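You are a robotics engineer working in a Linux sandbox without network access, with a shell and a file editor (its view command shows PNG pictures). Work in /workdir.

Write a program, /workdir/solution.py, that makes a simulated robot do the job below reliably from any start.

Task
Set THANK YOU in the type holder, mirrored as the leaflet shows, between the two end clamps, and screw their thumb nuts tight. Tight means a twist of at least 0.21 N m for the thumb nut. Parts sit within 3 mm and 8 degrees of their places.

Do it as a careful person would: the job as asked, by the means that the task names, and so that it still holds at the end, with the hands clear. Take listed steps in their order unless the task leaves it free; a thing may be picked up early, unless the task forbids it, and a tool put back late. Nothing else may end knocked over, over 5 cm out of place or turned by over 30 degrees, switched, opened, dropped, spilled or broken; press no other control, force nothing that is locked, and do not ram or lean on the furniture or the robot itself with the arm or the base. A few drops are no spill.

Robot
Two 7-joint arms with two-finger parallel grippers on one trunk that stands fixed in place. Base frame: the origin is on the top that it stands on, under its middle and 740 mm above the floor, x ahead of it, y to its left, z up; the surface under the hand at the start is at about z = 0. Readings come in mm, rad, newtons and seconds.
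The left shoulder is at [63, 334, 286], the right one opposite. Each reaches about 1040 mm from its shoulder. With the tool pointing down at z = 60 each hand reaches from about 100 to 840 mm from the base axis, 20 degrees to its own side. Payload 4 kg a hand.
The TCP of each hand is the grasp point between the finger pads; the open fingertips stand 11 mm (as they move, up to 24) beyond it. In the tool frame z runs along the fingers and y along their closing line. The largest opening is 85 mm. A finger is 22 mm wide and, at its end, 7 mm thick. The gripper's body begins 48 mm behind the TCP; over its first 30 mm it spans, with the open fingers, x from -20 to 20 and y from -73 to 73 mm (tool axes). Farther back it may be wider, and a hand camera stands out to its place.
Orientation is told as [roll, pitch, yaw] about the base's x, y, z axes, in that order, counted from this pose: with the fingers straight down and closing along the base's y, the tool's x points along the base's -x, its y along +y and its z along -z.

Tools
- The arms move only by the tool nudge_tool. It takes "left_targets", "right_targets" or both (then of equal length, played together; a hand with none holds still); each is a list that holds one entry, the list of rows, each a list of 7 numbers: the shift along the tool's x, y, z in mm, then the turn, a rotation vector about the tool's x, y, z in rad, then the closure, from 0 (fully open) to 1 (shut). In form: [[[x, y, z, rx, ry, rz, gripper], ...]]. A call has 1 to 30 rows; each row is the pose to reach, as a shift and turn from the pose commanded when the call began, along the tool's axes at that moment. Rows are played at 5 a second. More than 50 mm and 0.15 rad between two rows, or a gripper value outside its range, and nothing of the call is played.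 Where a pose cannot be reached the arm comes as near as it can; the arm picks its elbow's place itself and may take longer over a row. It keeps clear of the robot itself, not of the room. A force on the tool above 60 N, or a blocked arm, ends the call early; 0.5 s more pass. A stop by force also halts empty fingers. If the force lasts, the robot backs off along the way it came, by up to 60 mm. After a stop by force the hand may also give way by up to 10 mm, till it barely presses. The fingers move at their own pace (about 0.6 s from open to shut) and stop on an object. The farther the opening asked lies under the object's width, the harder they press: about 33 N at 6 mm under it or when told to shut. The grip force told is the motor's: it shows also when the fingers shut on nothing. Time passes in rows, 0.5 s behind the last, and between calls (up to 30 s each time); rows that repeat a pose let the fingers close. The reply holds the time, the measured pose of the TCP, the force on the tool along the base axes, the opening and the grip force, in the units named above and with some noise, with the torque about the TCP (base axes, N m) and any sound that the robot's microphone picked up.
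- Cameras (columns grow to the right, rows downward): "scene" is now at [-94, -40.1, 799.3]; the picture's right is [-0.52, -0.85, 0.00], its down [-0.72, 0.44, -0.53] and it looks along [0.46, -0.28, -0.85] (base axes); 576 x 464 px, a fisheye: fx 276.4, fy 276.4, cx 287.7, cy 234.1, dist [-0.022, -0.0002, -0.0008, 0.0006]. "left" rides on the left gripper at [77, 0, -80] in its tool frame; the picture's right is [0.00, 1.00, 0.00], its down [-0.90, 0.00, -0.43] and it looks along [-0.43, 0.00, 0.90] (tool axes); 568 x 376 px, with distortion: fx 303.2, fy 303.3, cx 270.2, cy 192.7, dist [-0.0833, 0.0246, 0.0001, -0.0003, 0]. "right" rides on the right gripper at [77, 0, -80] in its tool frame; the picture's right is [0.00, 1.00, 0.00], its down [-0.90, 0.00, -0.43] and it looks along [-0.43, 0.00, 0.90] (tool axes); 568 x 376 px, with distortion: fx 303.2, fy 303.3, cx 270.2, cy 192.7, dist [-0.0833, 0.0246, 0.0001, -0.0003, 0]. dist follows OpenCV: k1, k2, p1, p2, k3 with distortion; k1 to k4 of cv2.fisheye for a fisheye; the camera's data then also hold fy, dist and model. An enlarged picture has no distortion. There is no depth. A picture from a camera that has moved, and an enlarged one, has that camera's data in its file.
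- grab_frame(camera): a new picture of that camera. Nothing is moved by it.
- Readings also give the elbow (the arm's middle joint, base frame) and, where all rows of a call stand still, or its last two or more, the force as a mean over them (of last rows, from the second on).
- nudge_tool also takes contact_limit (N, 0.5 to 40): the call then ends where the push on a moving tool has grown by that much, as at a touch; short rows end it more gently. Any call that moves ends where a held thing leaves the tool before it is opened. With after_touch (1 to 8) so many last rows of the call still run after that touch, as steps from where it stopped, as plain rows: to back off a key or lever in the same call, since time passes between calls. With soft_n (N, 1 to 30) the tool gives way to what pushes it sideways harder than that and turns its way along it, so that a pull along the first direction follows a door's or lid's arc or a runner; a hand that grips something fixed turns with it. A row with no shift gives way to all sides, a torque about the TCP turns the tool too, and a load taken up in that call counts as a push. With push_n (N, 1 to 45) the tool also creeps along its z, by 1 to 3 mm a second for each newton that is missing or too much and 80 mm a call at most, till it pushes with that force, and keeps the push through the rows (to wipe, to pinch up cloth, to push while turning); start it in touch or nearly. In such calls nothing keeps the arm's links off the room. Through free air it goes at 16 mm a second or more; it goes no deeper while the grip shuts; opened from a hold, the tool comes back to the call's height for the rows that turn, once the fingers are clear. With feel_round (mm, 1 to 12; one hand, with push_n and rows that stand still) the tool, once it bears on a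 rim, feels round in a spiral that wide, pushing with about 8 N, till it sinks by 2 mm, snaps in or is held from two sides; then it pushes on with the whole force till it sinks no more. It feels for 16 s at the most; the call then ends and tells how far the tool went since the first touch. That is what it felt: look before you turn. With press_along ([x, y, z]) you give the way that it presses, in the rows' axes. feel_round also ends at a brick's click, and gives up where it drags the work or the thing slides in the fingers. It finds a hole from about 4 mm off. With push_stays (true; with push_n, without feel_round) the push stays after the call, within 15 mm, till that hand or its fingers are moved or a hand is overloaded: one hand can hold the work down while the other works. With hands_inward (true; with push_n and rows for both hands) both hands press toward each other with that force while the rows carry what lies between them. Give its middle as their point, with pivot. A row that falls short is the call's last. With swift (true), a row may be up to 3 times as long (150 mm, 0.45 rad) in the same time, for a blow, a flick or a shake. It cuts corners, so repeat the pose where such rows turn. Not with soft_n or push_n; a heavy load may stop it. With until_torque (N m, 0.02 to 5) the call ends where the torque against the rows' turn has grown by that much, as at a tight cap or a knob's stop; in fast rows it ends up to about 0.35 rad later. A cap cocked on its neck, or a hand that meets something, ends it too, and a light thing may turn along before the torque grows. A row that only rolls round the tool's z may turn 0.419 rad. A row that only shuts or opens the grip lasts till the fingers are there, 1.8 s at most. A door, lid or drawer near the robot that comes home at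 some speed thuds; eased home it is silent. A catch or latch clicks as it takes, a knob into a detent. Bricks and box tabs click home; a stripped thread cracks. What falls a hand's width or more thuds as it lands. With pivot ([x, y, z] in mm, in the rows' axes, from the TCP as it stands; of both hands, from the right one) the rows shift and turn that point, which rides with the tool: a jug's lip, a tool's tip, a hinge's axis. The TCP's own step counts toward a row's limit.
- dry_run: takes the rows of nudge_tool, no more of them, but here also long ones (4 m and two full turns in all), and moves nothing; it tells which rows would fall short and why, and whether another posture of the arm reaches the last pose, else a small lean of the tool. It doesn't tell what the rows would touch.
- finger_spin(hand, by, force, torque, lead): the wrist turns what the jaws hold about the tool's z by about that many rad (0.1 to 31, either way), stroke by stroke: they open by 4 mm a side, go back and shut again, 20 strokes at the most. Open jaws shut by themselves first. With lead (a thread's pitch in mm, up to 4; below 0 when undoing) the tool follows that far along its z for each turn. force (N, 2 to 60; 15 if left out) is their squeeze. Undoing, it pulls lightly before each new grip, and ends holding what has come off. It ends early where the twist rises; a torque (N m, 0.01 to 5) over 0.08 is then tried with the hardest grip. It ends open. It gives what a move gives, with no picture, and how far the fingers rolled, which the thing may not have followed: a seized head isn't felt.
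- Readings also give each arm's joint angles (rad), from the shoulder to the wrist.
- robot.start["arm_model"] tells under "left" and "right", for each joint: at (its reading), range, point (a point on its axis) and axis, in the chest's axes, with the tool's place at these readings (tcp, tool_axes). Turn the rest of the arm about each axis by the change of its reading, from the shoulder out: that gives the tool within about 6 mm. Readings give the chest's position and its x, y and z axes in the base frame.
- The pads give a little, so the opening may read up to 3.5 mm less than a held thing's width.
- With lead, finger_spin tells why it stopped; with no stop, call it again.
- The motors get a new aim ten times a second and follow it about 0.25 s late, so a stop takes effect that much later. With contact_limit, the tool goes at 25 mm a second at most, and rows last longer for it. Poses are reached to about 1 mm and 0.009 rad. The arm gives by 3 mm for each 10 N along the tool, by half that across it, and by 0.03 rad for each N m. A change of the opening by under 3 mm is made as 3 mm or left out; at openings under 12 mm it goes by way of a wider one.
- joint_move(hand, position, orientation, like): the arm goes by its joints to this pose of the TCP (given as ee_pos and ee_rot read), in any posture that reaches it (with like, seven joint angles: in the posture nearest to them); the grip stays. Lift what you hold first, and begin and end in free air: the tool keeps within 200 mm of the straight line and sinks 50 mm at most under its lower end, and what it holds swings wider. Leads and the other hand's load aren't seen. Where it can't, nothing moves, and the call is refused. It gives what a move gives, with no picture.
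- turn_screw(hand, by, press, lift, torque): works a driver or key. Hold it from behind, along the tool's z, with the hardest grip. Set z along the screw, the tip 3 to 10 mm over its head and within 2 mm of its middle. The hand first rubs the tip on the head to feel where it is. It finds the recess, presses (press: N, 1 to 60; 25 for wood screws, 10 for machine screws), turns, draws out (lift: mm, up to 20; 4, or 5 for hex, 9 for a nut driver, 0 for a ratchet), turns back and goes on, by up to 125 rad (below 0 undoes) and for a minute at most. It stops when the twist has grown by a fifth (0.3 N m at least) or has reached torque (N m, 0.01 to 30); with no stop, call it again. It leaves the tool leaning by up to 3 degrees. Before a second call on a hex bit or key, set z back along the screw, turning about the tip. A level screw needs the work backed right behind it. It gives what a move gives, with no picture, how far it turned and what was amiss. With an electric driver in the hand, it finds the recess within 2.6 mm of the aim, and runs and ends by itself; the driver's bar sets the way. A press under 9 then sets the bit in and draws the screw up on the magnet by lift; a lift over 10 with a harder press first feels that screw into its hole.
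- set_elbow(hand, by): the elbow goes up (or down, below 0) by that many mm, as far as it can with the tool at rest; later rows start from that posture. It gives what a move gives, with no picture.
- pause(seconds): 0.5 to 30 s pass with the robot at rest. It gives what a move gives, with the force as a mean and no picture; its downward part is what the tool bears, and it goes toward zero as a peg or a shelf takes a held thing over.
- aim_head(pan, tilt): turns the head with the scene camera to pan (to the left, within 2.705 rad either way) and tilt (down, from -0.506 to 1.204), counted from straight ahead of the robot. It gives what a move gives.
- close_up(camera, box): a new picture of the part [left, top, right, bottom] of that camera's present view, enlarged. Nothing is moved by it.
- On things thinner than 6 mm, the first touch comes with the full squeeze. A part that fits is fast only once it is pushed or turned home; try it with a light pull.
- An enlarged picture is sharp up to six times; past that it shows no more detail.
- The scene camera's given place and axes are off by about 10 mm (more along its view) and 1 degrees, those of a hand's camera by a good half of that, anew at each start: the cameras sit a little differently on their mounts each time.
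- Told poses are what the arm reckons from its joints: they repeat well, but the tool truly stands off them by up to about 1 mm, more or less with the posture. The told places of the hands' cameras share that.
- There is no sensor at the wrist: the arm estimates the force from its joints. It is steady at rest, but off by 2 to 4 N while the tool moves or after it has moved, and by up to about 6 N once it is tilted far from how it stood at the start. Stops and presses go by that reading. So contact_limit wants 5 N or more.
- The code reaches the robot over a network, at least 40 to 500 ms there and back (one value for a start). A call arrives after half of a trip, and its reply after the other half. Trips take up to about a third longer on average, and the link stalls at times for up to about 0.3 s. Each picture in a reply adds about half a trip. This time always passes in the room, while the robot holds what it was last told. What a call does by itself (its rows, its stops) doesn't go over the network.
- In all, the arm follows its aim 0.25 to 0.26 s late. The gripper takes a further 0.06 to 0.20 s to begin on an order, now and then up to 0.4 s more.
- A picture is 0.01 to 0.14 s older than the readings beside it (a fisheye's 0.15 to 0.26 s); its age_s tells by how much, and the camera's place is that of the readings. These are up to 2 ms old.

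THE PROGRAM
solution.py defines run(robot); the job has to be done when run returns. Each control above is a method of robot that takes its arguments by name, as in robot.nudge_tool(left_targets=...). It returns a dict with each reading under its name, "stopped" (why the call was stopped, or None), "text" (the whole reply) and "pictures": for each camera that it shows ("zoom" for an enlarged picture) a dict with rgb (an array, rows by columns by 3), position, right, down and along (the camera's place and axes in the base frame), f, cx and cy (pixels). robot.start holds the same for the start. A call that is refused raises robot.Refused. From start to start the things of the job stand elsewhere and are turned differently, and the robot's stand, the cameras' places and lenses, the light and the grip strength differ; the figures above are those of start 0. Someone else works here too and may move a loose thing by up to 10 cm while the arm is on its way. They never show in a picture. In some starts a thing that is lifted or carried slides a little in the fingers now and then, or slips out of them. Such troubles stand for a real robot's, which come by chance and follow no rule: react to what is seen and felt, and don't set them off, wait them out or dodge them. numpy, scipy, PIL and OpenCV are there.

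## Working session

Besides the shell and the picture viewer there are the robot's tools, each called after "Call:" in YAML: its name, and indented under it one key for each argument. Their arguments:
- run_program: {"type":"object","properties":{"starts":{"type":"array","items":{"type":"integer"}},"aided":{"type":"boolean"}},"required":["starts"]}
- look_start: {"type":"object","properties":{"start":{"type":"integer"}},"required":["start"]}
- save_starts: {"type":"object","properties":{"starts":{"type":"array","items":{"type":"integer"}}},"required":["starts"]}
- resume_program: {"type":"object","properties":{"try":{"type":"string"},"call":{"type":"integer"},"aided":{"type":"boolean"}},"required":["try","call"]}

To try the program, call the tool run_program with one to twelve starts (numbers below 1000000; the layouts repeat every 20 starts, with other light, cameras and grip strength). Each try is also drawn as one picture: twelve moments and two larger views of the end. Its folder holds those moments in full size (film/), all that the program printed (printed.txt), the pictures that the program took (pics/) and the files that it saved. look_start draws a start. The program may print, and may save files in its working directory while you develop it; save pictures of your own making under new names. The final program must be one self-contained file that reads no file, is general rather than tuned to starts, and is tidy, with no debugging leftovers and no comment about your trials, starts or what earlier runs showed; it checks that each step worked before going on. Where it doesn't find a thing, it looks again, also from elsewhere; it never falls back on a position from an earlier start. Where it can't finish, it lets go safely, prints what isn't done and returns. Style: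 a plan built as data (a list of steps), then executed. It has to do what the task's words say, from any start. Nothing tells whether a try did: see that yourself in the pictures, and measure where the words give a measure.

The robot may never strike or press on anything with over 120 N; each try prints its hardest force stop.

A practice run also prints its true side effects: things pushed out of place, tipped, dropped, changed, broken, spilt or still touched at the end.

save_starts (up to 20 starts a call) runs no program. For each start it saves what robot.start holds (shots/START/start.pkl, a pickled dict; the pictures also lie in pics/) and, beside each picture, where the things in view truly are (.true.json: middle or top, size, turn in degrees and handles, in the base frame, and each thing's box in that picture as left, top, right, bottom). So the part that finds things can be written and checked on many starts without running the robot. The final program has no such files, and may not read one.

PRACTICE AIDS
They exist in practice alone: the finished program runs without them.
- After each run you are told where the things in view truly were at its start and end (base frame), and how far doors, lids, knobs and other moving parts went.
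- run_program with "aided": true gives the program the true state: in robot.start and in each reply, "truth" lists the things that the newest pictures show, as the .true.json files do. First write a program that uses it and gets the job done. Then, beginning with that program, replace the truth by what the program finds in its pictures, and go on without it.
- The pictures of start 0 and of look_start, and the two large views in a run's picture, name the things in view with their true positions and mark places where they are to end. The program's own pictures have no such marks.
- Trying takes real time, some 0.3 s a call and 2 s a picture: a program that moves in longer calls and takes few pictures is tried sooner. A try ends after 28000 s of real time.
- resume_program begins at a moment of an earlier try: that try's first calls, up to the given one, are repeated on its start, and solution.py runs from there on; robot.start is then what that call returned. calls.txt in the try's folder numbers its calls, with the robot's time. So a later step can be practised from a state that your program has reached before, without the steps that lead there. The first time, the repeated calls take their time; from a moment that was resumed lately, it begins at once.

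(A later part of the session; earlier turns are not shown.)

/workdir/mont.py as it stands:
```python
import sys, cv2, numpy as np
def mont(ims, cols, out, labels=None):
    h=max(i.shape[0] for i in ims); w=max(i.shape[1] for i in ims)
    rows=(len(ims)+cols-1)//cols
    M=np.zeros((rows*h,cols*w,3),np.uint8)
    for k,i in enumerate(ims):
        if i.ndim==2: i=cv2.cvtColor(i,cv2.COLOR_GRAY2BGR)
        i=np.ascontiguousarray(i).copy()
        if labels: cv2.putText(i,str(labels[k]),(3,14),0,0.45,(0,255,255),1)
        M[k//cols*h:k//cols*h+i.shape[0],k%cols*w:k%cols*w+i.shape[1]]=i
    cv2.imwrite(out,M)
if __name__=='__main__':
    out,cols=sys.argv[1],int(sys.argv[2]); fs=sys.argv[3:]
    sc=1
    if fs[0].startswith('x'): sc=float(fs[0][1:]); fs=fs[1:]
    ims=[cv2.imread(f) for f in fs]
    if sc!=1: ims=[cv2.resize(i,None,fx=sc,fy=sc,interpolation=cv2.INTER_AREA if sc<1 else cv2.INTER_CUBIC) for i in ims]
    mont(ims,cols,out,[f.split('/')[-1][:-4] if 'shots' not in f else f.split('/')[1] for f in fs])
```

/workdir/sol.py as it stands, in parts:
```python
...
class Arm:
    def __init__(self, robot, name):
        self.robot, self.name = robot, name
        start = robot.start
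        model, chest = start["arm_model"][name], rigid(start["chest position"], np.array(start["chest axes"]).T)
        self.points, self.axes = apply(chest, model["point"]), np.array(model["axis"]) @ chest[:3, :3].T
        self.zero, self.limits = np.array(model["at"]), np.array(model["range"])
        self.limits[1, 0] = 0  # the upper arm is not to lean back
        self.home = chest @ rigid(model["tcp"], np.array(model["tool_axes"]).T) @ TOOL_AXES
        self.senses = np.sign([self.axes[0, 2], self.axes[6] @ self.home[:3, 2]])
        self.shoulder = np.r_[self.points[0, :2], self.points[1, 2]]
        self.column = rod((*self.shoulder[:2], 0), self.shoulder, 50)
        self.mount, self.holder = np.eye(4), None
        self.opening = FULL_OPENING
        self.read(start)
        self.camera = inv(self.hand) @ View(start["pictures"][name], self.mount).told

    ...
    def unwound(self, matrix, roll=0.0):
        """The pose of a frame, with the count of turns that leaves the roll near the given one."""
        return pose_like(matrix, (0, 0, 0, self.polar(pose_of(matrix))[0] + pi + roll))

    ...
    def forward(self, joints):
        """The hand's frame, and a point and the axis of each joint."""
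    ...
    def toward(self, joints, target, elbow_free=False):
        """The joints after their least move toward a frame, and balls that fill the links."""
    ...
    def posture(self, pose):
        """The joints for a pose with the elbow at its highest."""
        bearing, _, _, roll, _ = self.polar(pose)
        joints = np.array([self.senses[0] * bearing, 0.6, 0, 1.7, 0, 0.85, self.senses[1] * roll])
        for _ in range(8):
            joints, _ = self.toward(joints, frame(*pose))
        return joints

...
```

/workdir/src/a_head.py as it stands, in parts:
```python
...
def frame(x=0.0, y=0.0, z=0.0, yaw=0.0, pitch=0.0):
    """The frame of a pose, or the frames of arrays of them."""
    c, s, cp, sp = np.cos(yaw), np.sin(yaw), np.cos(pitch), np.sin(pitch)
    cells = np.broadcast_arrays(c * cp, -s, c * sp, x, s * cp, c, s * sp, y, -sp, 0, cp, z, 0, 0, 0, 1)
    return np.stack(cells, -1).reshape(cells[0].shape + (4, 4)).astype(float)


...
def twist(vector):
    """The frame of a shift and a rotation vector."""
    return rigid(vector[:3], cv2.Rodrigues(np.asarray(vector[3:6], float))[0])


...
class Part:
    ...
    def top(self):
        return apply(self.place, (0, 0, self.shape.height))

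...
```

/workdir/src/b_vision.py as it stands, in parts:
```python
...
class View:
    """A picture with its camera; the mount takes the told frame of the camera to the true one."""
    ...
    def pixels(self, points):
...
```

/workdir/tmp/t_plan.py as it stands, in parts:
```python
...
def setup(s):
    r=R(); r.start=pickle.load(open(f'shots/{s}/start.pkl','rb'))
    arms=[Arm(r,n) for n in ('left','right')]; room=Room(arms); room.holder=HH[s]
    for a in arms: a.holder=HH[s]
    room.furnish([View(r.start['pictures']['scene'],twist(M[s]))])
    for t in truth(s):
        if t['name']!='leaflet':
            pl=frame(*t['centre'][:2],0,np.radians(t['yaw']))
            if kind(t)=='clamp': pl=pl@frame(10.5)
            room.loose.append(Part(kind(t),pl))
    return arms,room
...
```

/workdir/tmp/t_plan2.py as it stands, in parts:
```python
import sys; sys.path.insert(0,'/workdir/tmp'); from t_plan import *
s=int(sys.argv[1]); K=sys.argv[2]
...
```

```bash
cd /workdir; cut -c1-330 runs/013_start1/printed.txt | head -150
```

```text
[1 t1 r1] nudge r 2  [474.7, -430.3, 329.9] [-0.002, -0.003, -0.002] F [1.1, 0.9, -1.6] w 85.1 q3 0.843 1.0 
[1 t1 r1] fit share 0.98 n 104 d [  1.93   5.13 -10.82  -1.15   0.39  -0.54] at [ 327.99 -148.67  -10.82   -1.58] cpu 0.1
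[7 t1 r11] find_leaflet [-65.   142.     0.     0.03] 0.88 cpu 3.5
[7 t1 r11] find_wall [  0.   388.     0.    -0.02] 0.35 cpu 0.1
[9 t9 r16] nudge l 9  [218.2, -87.1, 330.3] [0.004, -0.004, -0.522] F [-1.1, -0.8, -1.9] w 85.1 q3 -0.614 2.4 
[10 t11 r17] set_e l 0 {'by': 300} [218.8, -87.0, 330.3] [0.0, 0.0, -0.522] F [-0.8, 0.0, -2.3] w 85.1 q3 -0.335 0.9 ['left hand out of reach, approached as far as the arm can: row 1']
[11 t11 r18] fit share 1.00 n 128 d [-1.75 -1.9   5.31 -0.23  0.38 -0.3 ] at [ 317.08 -143.27    5.31   -1.58] cpu 0.0
[11 t11 r18] calibrate mount [ 0.07 -2.24  4.84 -0.21 -0.22 -0.14] holder [ 317.74 -145.58    0.    -90.33] err 0.15 cpu 0.0
[11 t11 r18] calibrate mount [ -4.43   1.67 -26.19   0.21  -0.14  -0.31] holder [ 317.74 -145.58    0.    -90.33] err 0.11 cpu 0.0
[11 t11 r21] find_leaflet [-70.   142.     0.     0.05] 0.91 cpu 3.7
[11 t11 r21] find_wall [  0. 400.  -0.  -0.] 0.36 cpu 0.1
[13 t20 r27] nudge l 20  [270.2, -94.4, 271.7] [0.002, -0.002, 2.23] F [-0.9, -0.2, -2.8] w 85.1 q3 0.241 3.6 
[15 t25 r30] nudge l 18  [318.1, -96.0, 219.9] [0.002, 0.0, -1.574] F [-0.9, 0.2, -1.5] w 85.1 q3 0.817 2.6 
[16 t26 r32] set_e l 0 {'by': 300} [318.4, -96.0, 220.1] [0.002, -0.001, -1.578] F [-1.1, 0.4, -1.0] w 85.1 q3 0.527 1.7 ['left hand out of reach, approached as far as the arm can: row 1']
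[17 t26 r33] fit share 0.99 n 128 d [-2.82  8.85  6.29 -0.39  0.4  -0.14] at [ 326.6  -142.81    6.29   -1.58] cpu 0.0
[19 t28 r34] nudge l 3  [318.6, -45.4, 109.6] [0.0, -0.001, -1.578] F [0.6, -1.6, -2.1] w 85.1 q3 0.473 1.0 
[20 t30 r35] set_e l 0 {'by': 300} [318.6, -45.8, 109.9] [0.002, -0.001, -1.578] F [0.4, -1.9, -1.5] w 85.1 q3 0.311 0.9 ['left hand out of reach, approached as far as the arm can: row 1']
[21 t30 r36] fit share 0.63 n 82 d [-6.6   9.14  6.86  0.19 -0.47  0.12] at [ 326.92 -139.04    6.86   -1.57] cpu 0.0
[23 t32 r38] nudge l 5  [316.5, -245.8, 110.4] [0.002, 0.0, -1.578] F [-0.7, -0.7, -2.4] w 85.1 q3 0.291 1.3 
[24 t32 r39] fit share 0.49 n 79 d [-0.73  9.95  6.43  0.45  0.3   0.04] at [ 327.69 -144.92    6.43   -1.58] cpu 0.0
[26 t37 r42] nudge l 20  [317.4, -245.5, 109.7] [0.002, -0.004, 1.971] F [-0.2, -0.3, -1.3] w 85.1 q3 -0.311 2.9 
[28 t39 r44] nudge l 3  [317.5, -246.0, 110.2] [0.001, -0.002, 1.564] F [0.5, -0.7, -2.8] w 85.1 q3 -0.396 0.9 
[29 t39 r45] fit share 0.69 n 90 d [10.51  2.03  5.59  0.54 -0.46  0.03] at [ 319.71 -156.11    5.59   -1.58] cpu 0.0
[31 t41 r47] nudge l 5  [318.2, -45.3, 109.7] [0.0, 0.002, 1.567] F [1.2, -1.0, -1.9] w 85.1 q3 -0.459 1.5 
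[32 t43 r48] set_e l 0 {'by': 300} [318.2, -45.8, 109.5] [0.0, 0.0, 1.567] F [0.3, -1.7, -1.7] w 85.1 q3 -0.291 1.0 ['left hand out of reach, approached as far as the arm can: row 1']
[33 t43 r50] fit share 0.47 n 76 d [11.81  0.57  6.84  0.06 -0.36 -0.2 ] at [ 318.24 -157.4     6.84   -1.58] cpu 0.0
[35 t45 r52] nudge l 5  [317.7, -195.9, 219.5] [0.002, -0.003, 1.567] F [0.1, -1.5, -3.9] w 85.1 q3 -0.298 1.5 
[36 t45 r53] fit share 0.99 n 152 d [13.45  1.48  6.48 -0.17 -0.37 -0.06] at [ 319.14 -159.05    6.48   -1.58] cpu 0.0
[36 t45 r53] calibrate mount [-4.4   1.26  8.22 -0.55  0.14 -0.37] holder [ 323.12 -151.04    0.    -90.02] err 0.12 cpu 0.1
[36 t45 r53] calibrate mount [-4.4   1.26  8.23 -0.55  0.14 -0.37] holder [ 323.12 -151.07    0.    -90.02] err 0.12 cpu 0.1
[36 t45 r53] calibrate mount [ -1.18  -0.01 -22.24   0.31  -0.09  -0.59] holder [ 323.12 -151.07    0.    -90.02] err 0.10 cpu 0.0
[36 t45 r56] find_leaflet [-70.   142.     0.     0.05] 0.91 cpu 3.5
[36 t45 r56] find_wall [  0. 400.   0.   0.] 0.34 cpu 0.1
[38 t57 r68] nudge l 17  [-24.0, 121.9, 135.8] [-0.002, -0.002, -0.811] F [0.2, 0.6, -1.0] w 85.1 q3 -1.073 4.1 
[39 t58 r69] set_e l 0 {'by': 300} [-23.7, 121.6, 135.2] [-0.003, 0.002, -0.808] F [-0.1, 0.0, -1.2] w 85.1 q3 -0.855 1.0 ['left hand out of reach, approached as far as the arm can: row 1']
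[40 t58 r71] dry left hand would fall short: row 8, 9, 10, 11, 12, 13, 14, 15, 16 (row 8: the arm would meet the robot's body; short by 20.0 mm and 0.14 rad; no clear posture reaches the last pose from here; it does with the tool turned by [-0.122, -0.227, 0.0] rad about the base axes)
[42 t64 r75] nudge r 20  [431.7, -181.0, 200.5] [0.003, -0.001, 2.779] F [3.2, -1.3, 1.5] w 85.1 q3 0.122 3.5 
[44 t67 r78] nudge r 14  [322.8, -50.5, 110.1] [0.002, -0.002, -1.573] F [0.2, -0.1, 0.8] w 85.1 q3 -0.377 2.7 
[45 t67 r79] fit share 0.70 n 91 d [-1.52 -2.93 -5.51 -0.22 -0.62 -0.9 ] at [ 320.2  -149.53   -5.51   -1.59] cpu 0.0
[47 t70 r82] nudge r 6  [322.5, -251.5, 109.8] [0.004, 0.003, -1.574] F [1.2, 1.1, 0.4] w 85.1 q3 -0.415 1.7 
[48 t70 r83] fit share 0.50 n 79 d [-0.64  0.1  -6.55 -0.19 -0.35 -0.93] at [ 323.23 -150.42   -6.54   -1.59] cpu 0.0
[50 t76 r88] nudge r 20  [322.7, -251.1, 109.4] [0.0, -0.007, 1.976] F [1.4, -1.9, -0.2] w 85.1 q3 0.29 4.3 
[52 t77 r90] nudge r 3  [323.0, -251.5, 109.6] [0.002, -0.002, 1.567] F [-0.4, 0.4, -1.5] w 85.1 q3 0.401 1.1 
[53 t77 r91] fit share 0.69 n 90 d [-1.58  5.39 -5.43  0.23  0.44 -0.87] at [ 328.51 -149.48   -5.42   -1.59] cpu 0.0
[55 t80 r93] nudge r 6  [323.3, -51.3, 110.2] [0.002, -0.002, 1.572] F [0.9, 0.4, -0.3] w 85.1 q3 0.386 2.1 
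[56 t80 r94] fit share 0.50 n 80 d [-2.19  2.89 -6.2   0.11  0.13 -0.81] at [ 326.02 -148.87   -6.2    -1.59] cpu 0.0
[58 t83 r98] nudge r 5  [358.7, -183.5, 219.8] [0.002, -0.002, 1.572] F [3.2, 0.5, -0.7] w 85.1 q3 0.508 2.3 
[59 t84 r99] set_e r 0 {'by': 300} [358.7, -183.5, 219.9] [0.0, -0.002, 1.572] F [3.2, 0.5, -0.8] w 85.1 q3 0.508 1.0 ['right hand out of reach, approached as far as the arm can: row 1']
[60 t84 r100] fit share 1.00 n 152 d [-3.35  5.08 -5.93  0.34  0.4  -0.87] at [ 328.2  -147.7    -5.92   -1.59] cpu 0.0
[60 t84 r100] calibrate mount [ 0.86  3.68 -6.44  0.45  0.57 -0.62] holder [ 324.44 -149.68    0.    -90.11] err 0.13 cpu 0.1
[60 t84 r100] calibrate mount [ 0.87  3.7  -6.44  0.45  0.57 -0.62] holder [ 324.44 -149.68    0.    -90.11] err 0.13 cpu 0.1
[60 t84 r100] calibrate mount [ -1.92  -0.18 -21.8    0.38  -0.1   -0.5 ] holder [ 324.44 -149.68    0.    -90.11] err 0.11 cpu 0.0
[60 t84 r104] find_leaflet [-70.   142.    -0.     0.05] 0.91 cpu 3.8
[60 t84 r104] find_wall [  0. 400.  -0.   0.] 0.35 cpu 0.1
[60 t84 r105] notice clamp[289, 276, 117] | clamp unseen 345 cpu 1.4
[60 t84 r107] notice heart[509, 297, 54] clamp[288, 276, 117] nut[438, 215, -90] | clamp heart nut unseen 345 cpu 1.9
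[60 t84 r109] notice U[219, -238, 90] K[168, -256, 126] A[228, -299, 162] Y[369, -356, 90] clamp[288, -500, -72] | A K U Y clamp clamp heart nut unseen 345 cpu 2.2
[60 t84 r112] notice U[219, -238, 90] Y[369, -356, 90] | A K U Y clamp clamp heart nut unseen 345 cpu 2.8
[60 t84 r113] notice Y[369, -355, 90] nut[397, -523, -90] | A K U Y clamp clamp heart nut nut unseen 345 cpu 1.5
[60 t84 r115] notice Y[369, -355, 90] T[557, -514, -45] | A K T U Y clamp clamp heart nut nut unseen 345 cpu 1.6
[60 t84 r117] notice Y[370, -352, 90] U[221, -238, 90] O[148, -54, 9] A[230, -297, 162] | A K O T U Y clamp clamp heart nut nut unseen 345 cpu 2.1
[60 t84 r119] notice heart[238, 39, 90] U[221, -240, 90] K[170, -258, 126] N[403, 20, 45] H[413, 123, 0] | A H K N O T U Y clamp clamp heart heart nut nut unseen 345 cpu 2.3
[60 t84 r120] notice N[403, 24, 45] heart[237, 39, -18] | A H K N O T U Y clamp clamp heart heart nut nut unseen 345 cpu 1.0
[60 t84 r120] plan hang the clamp at x -100, y 0: right final pick [288.17 276.35  26.64   2.04  -0.  ] put [324.56 -49.73  38.26   1.57  -0.  ] cpu 0.0
[62 t110 r141] nudge r 13  [288.8, 276.1, 93.4] [0.002, -0.002, 2.037] F [1.4, 0.7, -0.4] w 36.5 q3 0.265 4.9 
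[63 t110 r143] notice clamp[290, 274, 117] | A H K N O T U Y clamp clamp heart heart nut nut unseen 330 cpu 1.0
[63 t110 r143] fit share 1.00 n 120 d [ 1.09 -2.53 -1.43 -0.01 -0.1  -3.34] at [291.97 276.5   -0.91   1.98] cpu 0.0
[64 t116 r148] nudge r 18 {'contact_limit': 14} [291.7, 277.2, 27.5] [0.002, 0.0, 1.983] F [3.1, -1.3, -1.0] w 36.5 q3 0.267 5.4 
[65 t118 r151] nudge r 1  [291.8, 277.0, 26.8] [0.002, 0.002, 1.981] F [2.2, -1.0, -0.9] w 25.8 q3 0.267 2.5 
[66 t119 r153] nudge r 2  [291.8, 275.5, 91.9] [0.004, 0.002, 1.981] F [-0.5, 2.5, -0.5] w 25.8 q3 0.279 2.1 
[68 t122 r159] nudge r 9  [324.3, -50.3, 91.2] [0.0, -0.005, 1.565] F [0.5, 1.2, -0.6] w 25.8 q3 0.377 4.9 
[69 t122 r160] fit share 0.99 n 120 d [-0.71  0.37 -1.31  0.08 -0.47  0.22] at [324.48 -50.67  64.28   1.57] cpu 0.0
[70 t126 r167] nudge r 15 {'contact_limit': 14} [324.7, -48.5, 38.6] [0.002, 0.005, 1.567] F [1.2, -1.4, -1.6] w 25.8 q3 0.312 6.8 
[70 t126 r167] lower ((0, 27.5), (0, -1.0)) -> -1.0 part [ 0.35  0.33 -0.97  0.27 -0.11  0.11] cpu 0.0
[71 t127 r169] nudge r 1  [324.7, -48.4, 38.6] [0.0, 0.005, 1.567] F [1.3, -1.4, -1.2] w 36.9 q3 0.312 2.0 
[72 t128 r170] nudge r 2  [324.5, -48.7, 92.7] [0.0, 0.003, 1.567] F [1.4, -0.4, -0.2] w 36.5 q3 0.391 1.2 
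[73 t128 r171] fit share 0.80 n 120 d [ 0.76 -0.55 -1.36  0.44  0.    0.2 ] at [325.15 -48.93  10.78   1.57] cpu 0.1
Done: hang the clamp at x -100, y 0.
[73 t128 r171] plan hang the clamp at x 100, y 0: NONE cpu 0.1
Setback: there is no way to take the clamp.
[73 t128 r171] plan hang the clamp at x 100, y 0: NONE cpu 0.1
Setback: there is no way to take the clamp.
[73 t128 r171] plan hang the clamp at x 100, y 0: NONE cpu 0.1
Setback: there is no way to take the clamp.
[73 t128 r171] plan hang the clamp at x 100, y 0: NONE cpu 0.1
Setback: there is no way to take the clamp.
[73 t128 r171] plan hang the clamp at x 100, y 0: NONE cpu 0.1
Setback: there is no way to take the clamp.
[73 t128 r171] plan hang the clamp at x 100, y 0: NONE cpu 0.1
Setback: there is no way to take the clamp.
[73 t128 r171] plan hang the clamp at x 100, y 0: NONE cpu 0.1
Setback: there is no way to take the clamp.
[73 t128 r171] plan hang the clamp at x 100, y 0: NONE cpu 0.1
Setback: there is no way to take the clamp.
[75 t133 r175] nudge l 12  [-190.5, 72.2, 331.3] [0.002, 0.007, 0.797] F [-0.2, -1.5, -2.8] w 85.1 q3 -0.742 2.5 
[76 t134 r177] set_e l 0 {'by': 300} [-190.2, 72.5, 330.5] [0.002, 0.005, 0.794] F [-0.1, -1.6, -3.0] w 85.1 q3 -0.742 1.8 ['left hand out of reach, approached as far as the arm can: row 1']
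[78 t137 r180] nudge r 12  [398.3, -450.0, 330.7] [-0.002, 0.004, 2.803] F [1.9, 0.5, 0.8] w 36.5 q3 0.461 2.5 
[79 t138 r181] set_e r 0 {'by': 300} [398.5, -450.0, 330.3] [0.0, 0.002, 2.802] F [2.1, 0.3, -0.4] w 36.5 q3 0.461 0.9 ['right hand out of reach, approached as far as the arm can: row 1']
Not done: hang the clamp at x 100, y 0.
Not done: set the K at x -49, y 28.
Not done: set the N at x -24, y 28.
Not done: set the A at x -0, y 28.
Not done: set the H at x 24, y 28.
Not done: set the T at x 48, y 28.
Not done: set the heart at x -49, y -28.
Not done: set the U at x -24, y -28.
Not done: set the O at x -0, y -28.
Not done: set the Y at x 24, y -28.
Not done: set the heart at x 48, y -28.
Not done: screw the nut at x -100, y 0.
Not done: screw the nut at x 100, y 0.
[79 t138 r181] end
```

View /workdir/runs/013_start1/film.png

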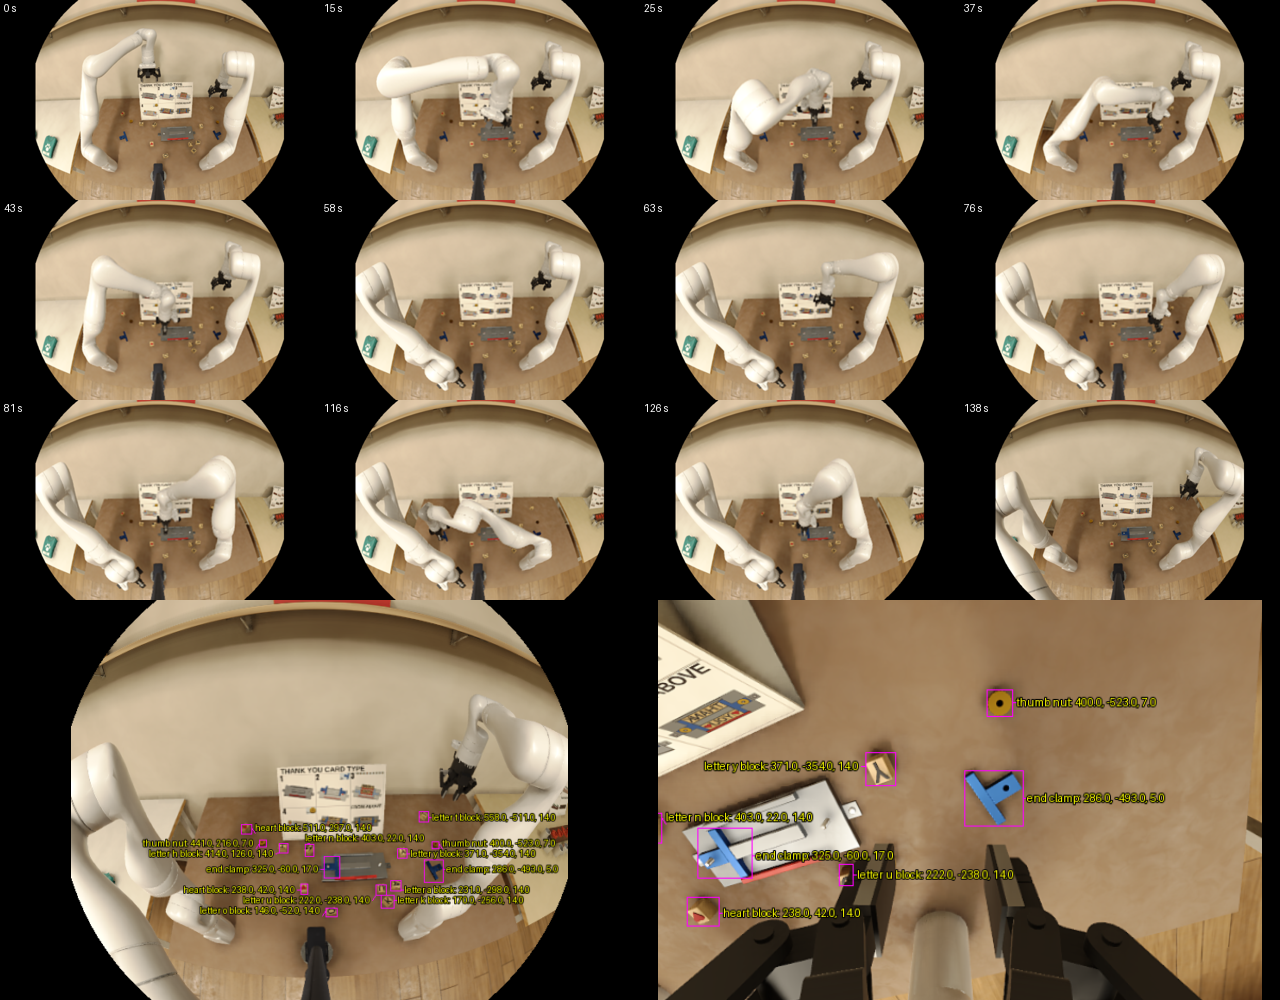

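```bash
cd /workdir; cat > tmp/t_sw.py <<'E'
import sys; sys.path.insert(0,'/workdir/tmp'); from t_plan import *
arms,room=setup(1); A={a.name[0]:a for a in arms}
def at(a,pose,q3):
    pose=a.unwound(frame(*pose)); j=a.posture(pose); top=a.forward(j)[1]
    for q in np.linspace(0,q3,15):
        j[2]=q
        for _ in range(3): j,_=a.toward(j,frame(*pose))
    p=a.forward(j)[1]; u=p[5]-a.shoulder; u/=norm(u); e0=top[3]-a.shoulder; e=p[3]-a.shoulder; e0-=u*(e0@u); e-=u*(e@u)
    return f"q2 {j[1]:.2f} swivel {np.arccos(e0@e/norm(e)/norm(e0)):.2f} drop {top[3,2]-p[3,2]:.1f}"
for h,p,a,b in [('l',(218,-87,330,-.522),-.614,-.335),('l',(318,-96,220,-1.574),.817,.527),('l',(318,-45,110,-1.578),.473,.311),('l',(318,-45,110,1.567),-.459,-.291),('l',(-24,122,135,-.81),-1.073,-.855),('r',(358,-183,220,1.572),.508,.508),('l',(-190,72,331,.797),-.742,-.742),('r',(398,-450,330,2.8),.461,.461)]:
    print(at(A[h],p,a),'->',at(A[h],p,b))
for s in (0,1,3,5,6,16):
    d=pickle.load(open(f'shots/{s}/start.pkl','rb')); print(s,d['head pan, tilt'],d['pictures']['scene']['position'])
E
python3 tmp/t_sw.py
python3 - <<'E'
import sys; sys.path.insert(0,'/workdir/tmp'); sys.path.insert(0,'/workdir'); from t_plan import *
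from mont import mont
ims=[]
for s in (1,5,16,0):
    d=pickle.load(open(f'shots/{s}/start.pkl','rb')); v=View(d['pictures']['scene'],twist(M[s]))
    im=cv2.resize(np.ascontiguousarray(v.picture['rgb'][...,::-1]),None,fx=2,fy=2)
    for x,col in ((-5,(0,255,0)),(-100,(0,0,255))):
      for z in range(0,800,100):
        p=(v.pixels(np.array([x,0,z]))+.5)*2; cv2.circle(im,tuple(p.astype(int)),3,col,-1); cv2.putText(im,str(z),tuple(p.astype(int)),0,.4,col)
    ims.append(im[400:,250:900])
mont(ims,2,'tmp/m.png')
E
```

```text
q2 0.39 swivel 0.28 drop 8.0 -> q2 0.35 swivel 0.14 drop 2.4
q2 0.61 swivel 0.49 drop 22.6 -> q2 0.55 swivel 0.30 drop 7.9
q2 0.61 swivel 0.28 drop 8.3 -> q2 0.59 swivel 0.18 drop 3.1
q2 0.63 swivel 0.27 drop 11.3 -> q2 0.60 swivel 0.17 drop 4.7
q2 0.26 swivel 0.26 drop 9.9 -> q2 0.19 swivel 0.17 drop 4.4
q2 0.17 swivel 0.11 drop 0.8 -> q2 0.17 swivel 0.11 drop 0.8
q2 0.18 swivel 0.16 drop 3.1 -> q2 0.18 swivel 0.16 drop 3.1
q2 0.12 swivel 0.08 drop 0.2 -> q2 0.12 swivel 0.08 drop 0.2
0 [-0.546, 1.009] [-94.  -40.1 799.3]
1 [-0.037, 0.836] [-71.1  -3.2 813.5]
3 [0.216, 1.201] [-100.    13.2  785.9]
5 [0.185, 1.063] [-88.2  13.4 795.1]
6 [-0.628, 0.881] [-90.4 -50.6 809.5]
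16 [-0.206, 1.201] [-99.9 -12.5 786. ]
```

View /workdir/tmp/m.png

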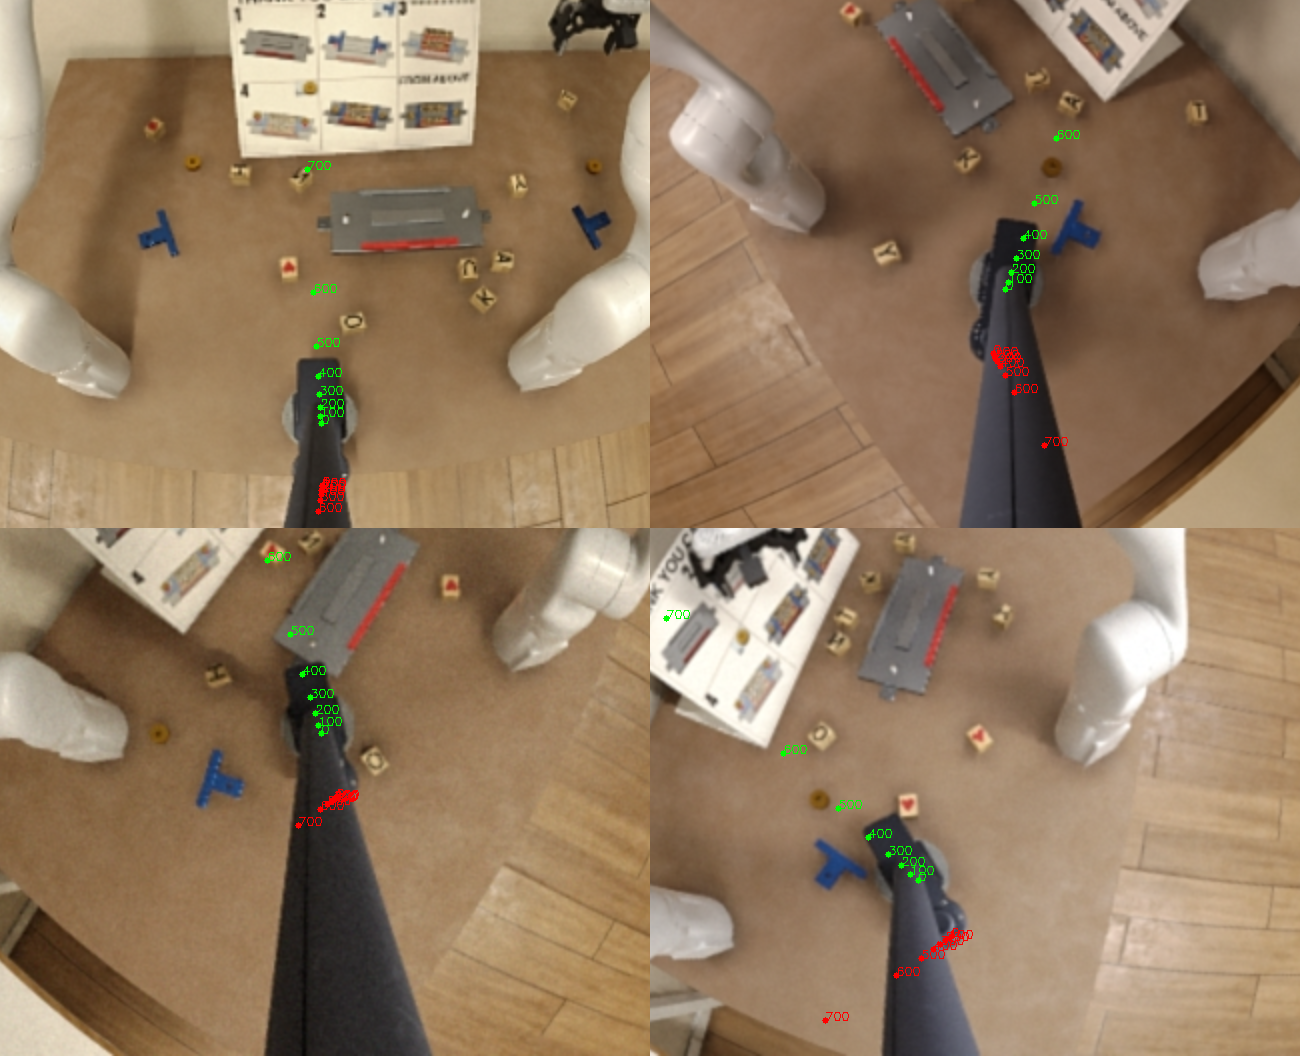

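```bash
cd /workdir && ls -la && wc -l src/*.py && cat src/a_head.py && cat build.sh
```

```text
total 192
drwxr-xr-x  8 agent agent  4096 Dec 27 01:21 .
drwxr-xr-x 22 root  root   4096 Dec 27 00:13 ..
-rwxr-xr-x  1 agent agent   139 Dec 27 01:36 build.sh
-rw-r--r--  1 agent agent   836 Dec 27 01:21 dbg.py
-rw-r--r--  1 agent agent  1091 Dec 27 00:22 explib.py
-rw-r--r--  1 agent agent   927 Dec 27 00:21 mont.py
drwxr-xr-x  2 agent agent  4096 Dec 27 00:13 pics
drwxr-xr-x 14 agent agent  4096 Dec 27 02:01 runs
drwxr-xr-x 21 agent agent  4096 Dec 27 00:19 shots
-rw-r--r--  1 agent agent 65690 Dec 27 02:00 sol.py
-rw-r--r--  1 agent agent 69135 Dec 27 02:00 solution.py
drwxr-xr-x  2 agent agent  4096 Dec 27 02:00 src
drwxr-xr-x  3 agent agent  4096 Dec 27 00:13 start0
drwxr-xr-x  2 agent agent  4096 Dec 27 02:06 tmp
-rw-r--r--  1 agent agent  1281 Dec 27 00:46 vis.py
  238 src/a_head.py
  268 src/b_vision.py
  239 src/c_arm.py
  254 src/d_room.py
  398 src/e_job.py
   53 src/z_debug.py
 1450 total
"""Sets THANK YOU in the type holder, between the end clamps, and screws the thumb nuts tight.

Lengths are in mm and angles in rad.  A frame is a 4 x 4 matrix; a pose is (x, y, z, yaw, pitch).
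The holder's frame has x to the right as seen from the red rail, and y from the red rail to the
grey one.  A part's frame lies in its underside: under the middle of a block, with y toward the
top of its letter, and under the hole of a nut or clamp, with x from a clamp's bar to its tab.
The hand's frame lies in the TCP, with z toward the wrist, y along the closing line and the camera
on the side of -x.
"""
import itertools
from contextlib import suppress
from dataclasses import dataclass
from functools import cache

import cv2
import numpy as np
from numpy import pi
from numpy.linalg import inv, norm
from scipy.ndimage import gaussian_filter1d
from scipy.optimize import least_squares
from scipy.spatial.transform import Rotation

# ---------------------------------------------------------------------------------- the job

PLATE_TOP, RAIL_TOP, STUD_TOP = 12.0, 22.0, 34.5
STUD_X, ROW_Y = 100.0, 28.4
COLUMNS = [-48.6 + 24.1 * k for k in range(5)]
THREAD_LEAD, TORQUE = 1.25, 0.35


@dataclass(frozen=True)
class Step:
    action: str
    kind: str
    place: tuple  # x, y, z and yaw in the holder's frame

    def __str__(self):
        return f"{self.action} the {self.kind} at x {self.place[0]:.0f}, y {self.place[1]:.0f}"


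PLAN = [
    Step("hang", "clamp", (-STUD_X, 0, PLATE_TOP, pi)),
    Step("hang", "clamp", (STUD_X, 0, PLATE_TOP, 0)),
    *[Step("set", kind, (x, y, PLATE_TOP, 0))
      for y, row in ((ROW_Y, ("K", "N", "A", "H", "T")), (-ROW_Y, ("heart", "U", "O", "Y", "heart")))
      for x, kind in zip(COLUMNS, row)],
    Step("screw", "nut", (-STUD_X, 0, RAIL_TOP, 0)),
    Step("screw", "nut", (STUD_X, 0, RAIL_TOP, 0)),
]


class Setback(Exception):
    """A step did not work, and may be tried again."""


# ---------------------------------------------------------------------------------- geometry

def frame(x=0.0, y=0.0, z=0.0, yaw=0.0, pitch=0.0):
    """The frame of a pose, or the frames of arrays of them."""
    c, s, cp, sp = np.cos(yaw), np.sin(yaw), np.cos(pitch), np.sin(pitch)
    cells = np.broadcast_arrays(c * cp, -s, c * sp, x, s * cp, c, s * sp, y, -sp, 0, cp, z, 0, 0, 0, 1)
    return np.stack(cells, -1).reshape(cells[0].shape + (4, 4)).astype(float)


def rigid(shift, rotation):
    result = np.eye(4)
    result[:3, :3], result[:3, 3] = rotation, shift
    return result


def twist(vector):
    """The frame of a shift and a rotation vector."""
    return rigid(vector[:3], cv2.Rodrigues(np.asarray(vector[3:6], float))[0])


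def untwist(matrix):
    return np.r_[matrix[:3, 3], Rotation.from_matrix(matrix[:3, :3]).as_rotvec()]


def pose_of(matrix):
    yaw = np.arctan2(-matrix[0, 1], matrix[1, 1])
    return np.r_[matrix[:3, 3], yaw, np.arctan2(-matrix[2, 0], matrix[2, 2])]


def apply(matrix, points):
    return np.asarray(points, float) @ matrix[:3, :3].T + matrix[:3, 3]


def wrap(angle, period=2 * pi):
    return (angle + period / 2) % period - period / 2


def grid(xs, ys, z=0.0):
    x, y = np.meshgrid(xs, ys)
    return np.stack([x, y, np.full(x.shape, z)], -1)


def apart(a, b):
    """The distance between two frames as seen from above."""
    return norm(a[:2, 3] - b[:2, 3])


@dataclass
class Solid:
    """A box with rounded edges; with two sizes of zero, a rod."""
    place: np.ndarray
    half: tuple
    radius: float = 0.0

    def distance(self, points):
        beyond = np.abs((points - self.place[:3, 3]) @ self.place[:3, :3]) - self.half
        return norm(np.maximum(beyond, 0), axis=-1) + np.minimum(beyond.max(-1), 0) - self.radius


def rod(start, end, radius):
    start, end = np.asarray(start, float), np.asarray(end, float)
    dx, dy, dz = end - start
    place = frame(*(start + end) / 2, np.arctan2(dy, dx), np.arctan2(np.hypot(dx, dy), dz))
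    return Solid(place, (0, 0, norm(end - start) / 2), radius)


def clearance(balls, solids):
    """The least gap between balls (x, y, z, radius) and solids."""
    return min(((s.distance(balls[..., :3]) - balls[..., 3]).min() for s in solids), default=np.inf)


# ---------------------------------------------------------------------------------- the parts

# Colour weights that are higher inside an outline than outside; ANY takes any change of colour.
INK, BLUE, RED, GREY, ANY = (0, -1, 0), (-1, 0, 1), (1, -1, 0), (-0.5, 0, 1), (0, 0, 0)


def arc(x, y, radius, start, end, count=7):
    angles = np.radians(np.linspace(start, end, count))
    return list(zip(x + radius * np.cos(angles), y + radius * np.sin(angles)))


def both_sides(right_half):
    return right_half + [(-x, y) for x, y in reversed(right_half)]


def edge_points(lines, top, foot, colour, spacing=1.0):
    """Rows of x, y, outward normal, top height, foot height and colour weights along polylines.

    The inside lies to the left of a line.  Where the face under an edge is turned to the camera,
    the outline is seen at the foot; with a foot of nan such an edge is left out.
    """
    rows = []
    for line in lines:
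        for a, b in itertools.pairwise(np.array(line, float)):
            length = norm(b - a)
            if length > 0.3:
                along, count = (b - a) / length, max(1, round(length / spacing) - 1)
                for offset in (np.arange(count) - (count - 1) / 2) * length / (count + 1):
                    rows.append([*((a + b) / 2 + offset * along), along[1], -along[0], top, foot, *colour])
    return np.array(rows)


def closed(polygons):
    return [polygon + polygon[:1] for polygon in polygons]


@dataclass
class Shape:
    family: str
    polygons: list  # the figure that is seen from above
    height: float
    edges: np.ndarray
    boxes: list  # x of the middle, half length and half width of what it fills
    holds: list  # x and yaw of the hand, width between the fingers, and whether it can be put in so
    tip_height: float  # of the fingertips over its underside
    symmetry: int = 1


def block(*polygons, family="letter", symmetry=1):
    feet = edge_points([[(11.35, -15), (11.35, 15)], [(-11.35, 15), (-11.35, -15)]], np.nan, 0, ANY, 2)
    edges = np.vstack([edge_points(closed(polygons), 28.6, 26.3, INK), feet])
    holds = [(0, 0, 32, True), (0, pi, 32, True), (0, pi / 2, 24, False), (0, -pi / 2, 24, False)]
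    return Shape(family, polygons, 28.6, edges, [(0, 12, 16)], holds, 13.5, symmetry)


def stadium(radius):
    return both_sides(arc(0, -3, radius, -90, 0) + arc(0, 3, radius, 0, 90))


CLAMP = [[(-39, -44), (-25, -44), (-25, -13), (18, -13), (18, 13), (-25, 13), (-25, 44), (-39, 44)]]
NUT = [arc(0, 0, 14.3, 0, 360, 37)]
SHAPES = {
    "T": block(both_sides([(2, -13), (2, 9), (10, 9), (10, 13)])),
    "H": block(both_sides([(6, -2), (6, -13), (10, -13), (10, 13), (6, 13), (6, 2)]), symmetry=2),
    "A": block(both_sides([(4.1, -7), (5.8, -13), (10, -13), (2.65, 13)]),
               [(0, 7.1), (2.9, -3), (-2.9, -3)]),
    "N": block([(-10, -13), (-5.2, -13), (6, 5.4), (6, -13), (10, -13), (10, 13), (5.2, 13),
                (-6, -5.4), (-6, 13), (-10, 13)], symmetry=2),
    "K": block([(-10, -13), (-5.15, -13), (2.85, -0.65), (6, -3.9), (6, -13), (10, -13), (10, 13),
                (6, 13), (6, 2.3), (-4.35, 13), (-10, 13), (-0.25, 2.65)]),
    "Y": block(both_sides([(2, -13), (2, -1.3), (10, 13), (5.4, 13), (0, 3.2)])),
    "O": block(stadium(10), stadium(6)[::-1], symmetry=2),
    "U": block(both_sides(arc(0, -3, 10, -90, 0) + [(10, 13), (6, 13)] + arc(0, -3, 6, 0, -90))),
    "heart": block(both_sides([(0, -10.3)] + arc(4.8, 3.9, 5.25, -40, 156, 11)), family="heart"),
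    "clamp": Shape("clamp", CLAMP, 10.0,
                   np.vstack([edge_points(closed(CLAMP), 9.8, np.nan, BLUE, 2),
                              edge_points([arc(0, 0, 4.6, 360, 0, 25)], 10, 10, ANY)]),
                   [(-32, 7, 44), (-3.5, 21.5, 13)],
                   [(0, 0, 26, True), (0, pi, 26, True), (-10.5, pi / 2, 57, False), (-10.5, -pi / 2, 57, False)],
                   2.5),
    "nut": Shape("nut", NUT, 14.0, edge_points(NUT + [arc(0, 0, 4.3, 360, 0, 37)], 14, 14, ANY, 3),
                 [(0, 13, 13)], [(0, k * pi / 4, 28.5, True) for k in range(8)], 3.5, 40),
}

PLATE_CORNERS = [[(s * x, s * y) for x, y in corner] for s in (1, -1) for corner in (
    [(84, -55.4), (124, -55.4), (124, -16)], [(124, 16), (124, 55.4), (84, 55.4)])]
HOLDER_EDGES = np.vstack([
    edge_points(PLATE_CORNERS, 11.6, np.nan, GREY, 3),
    edge_points([[(-77, -55.1), (77, -55.1)], [(77, -44.75), (-77, -44.75)]], 20.5, np.nan, RED, 3),
    edge_points([[(77.8, -53.4), (77.8, -46.2)], [(-77.8, -46.2), (-77.8, -53.4)]], RAIL_TOP, np.nan, RED),
])


@dataclass(eq=False)
class Part:
    kind: str
    place: np.ndarray
    seen_from: float = 0.0  # the distance of the camera that saw it

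    @property
    def shape(self):
        return SHAPES[self.kind]

    @property
    def top(self):
        return apply(self.place, (0, 0, self.shape.height))

    def solids(self):
        half = self.shape.height / 2
        return [Solid(self.place @ frame(x, 0, half), (a, b, half)) for x, a, b in self.shape.boxes]


#!/bin/sh
cd /workdir
cat src/[a-e]_*.py > solution.py
cp solution.py sol.py
if [ "$1" = dbg ]; then cat src/z_debug.py >> solution.py; fi
```

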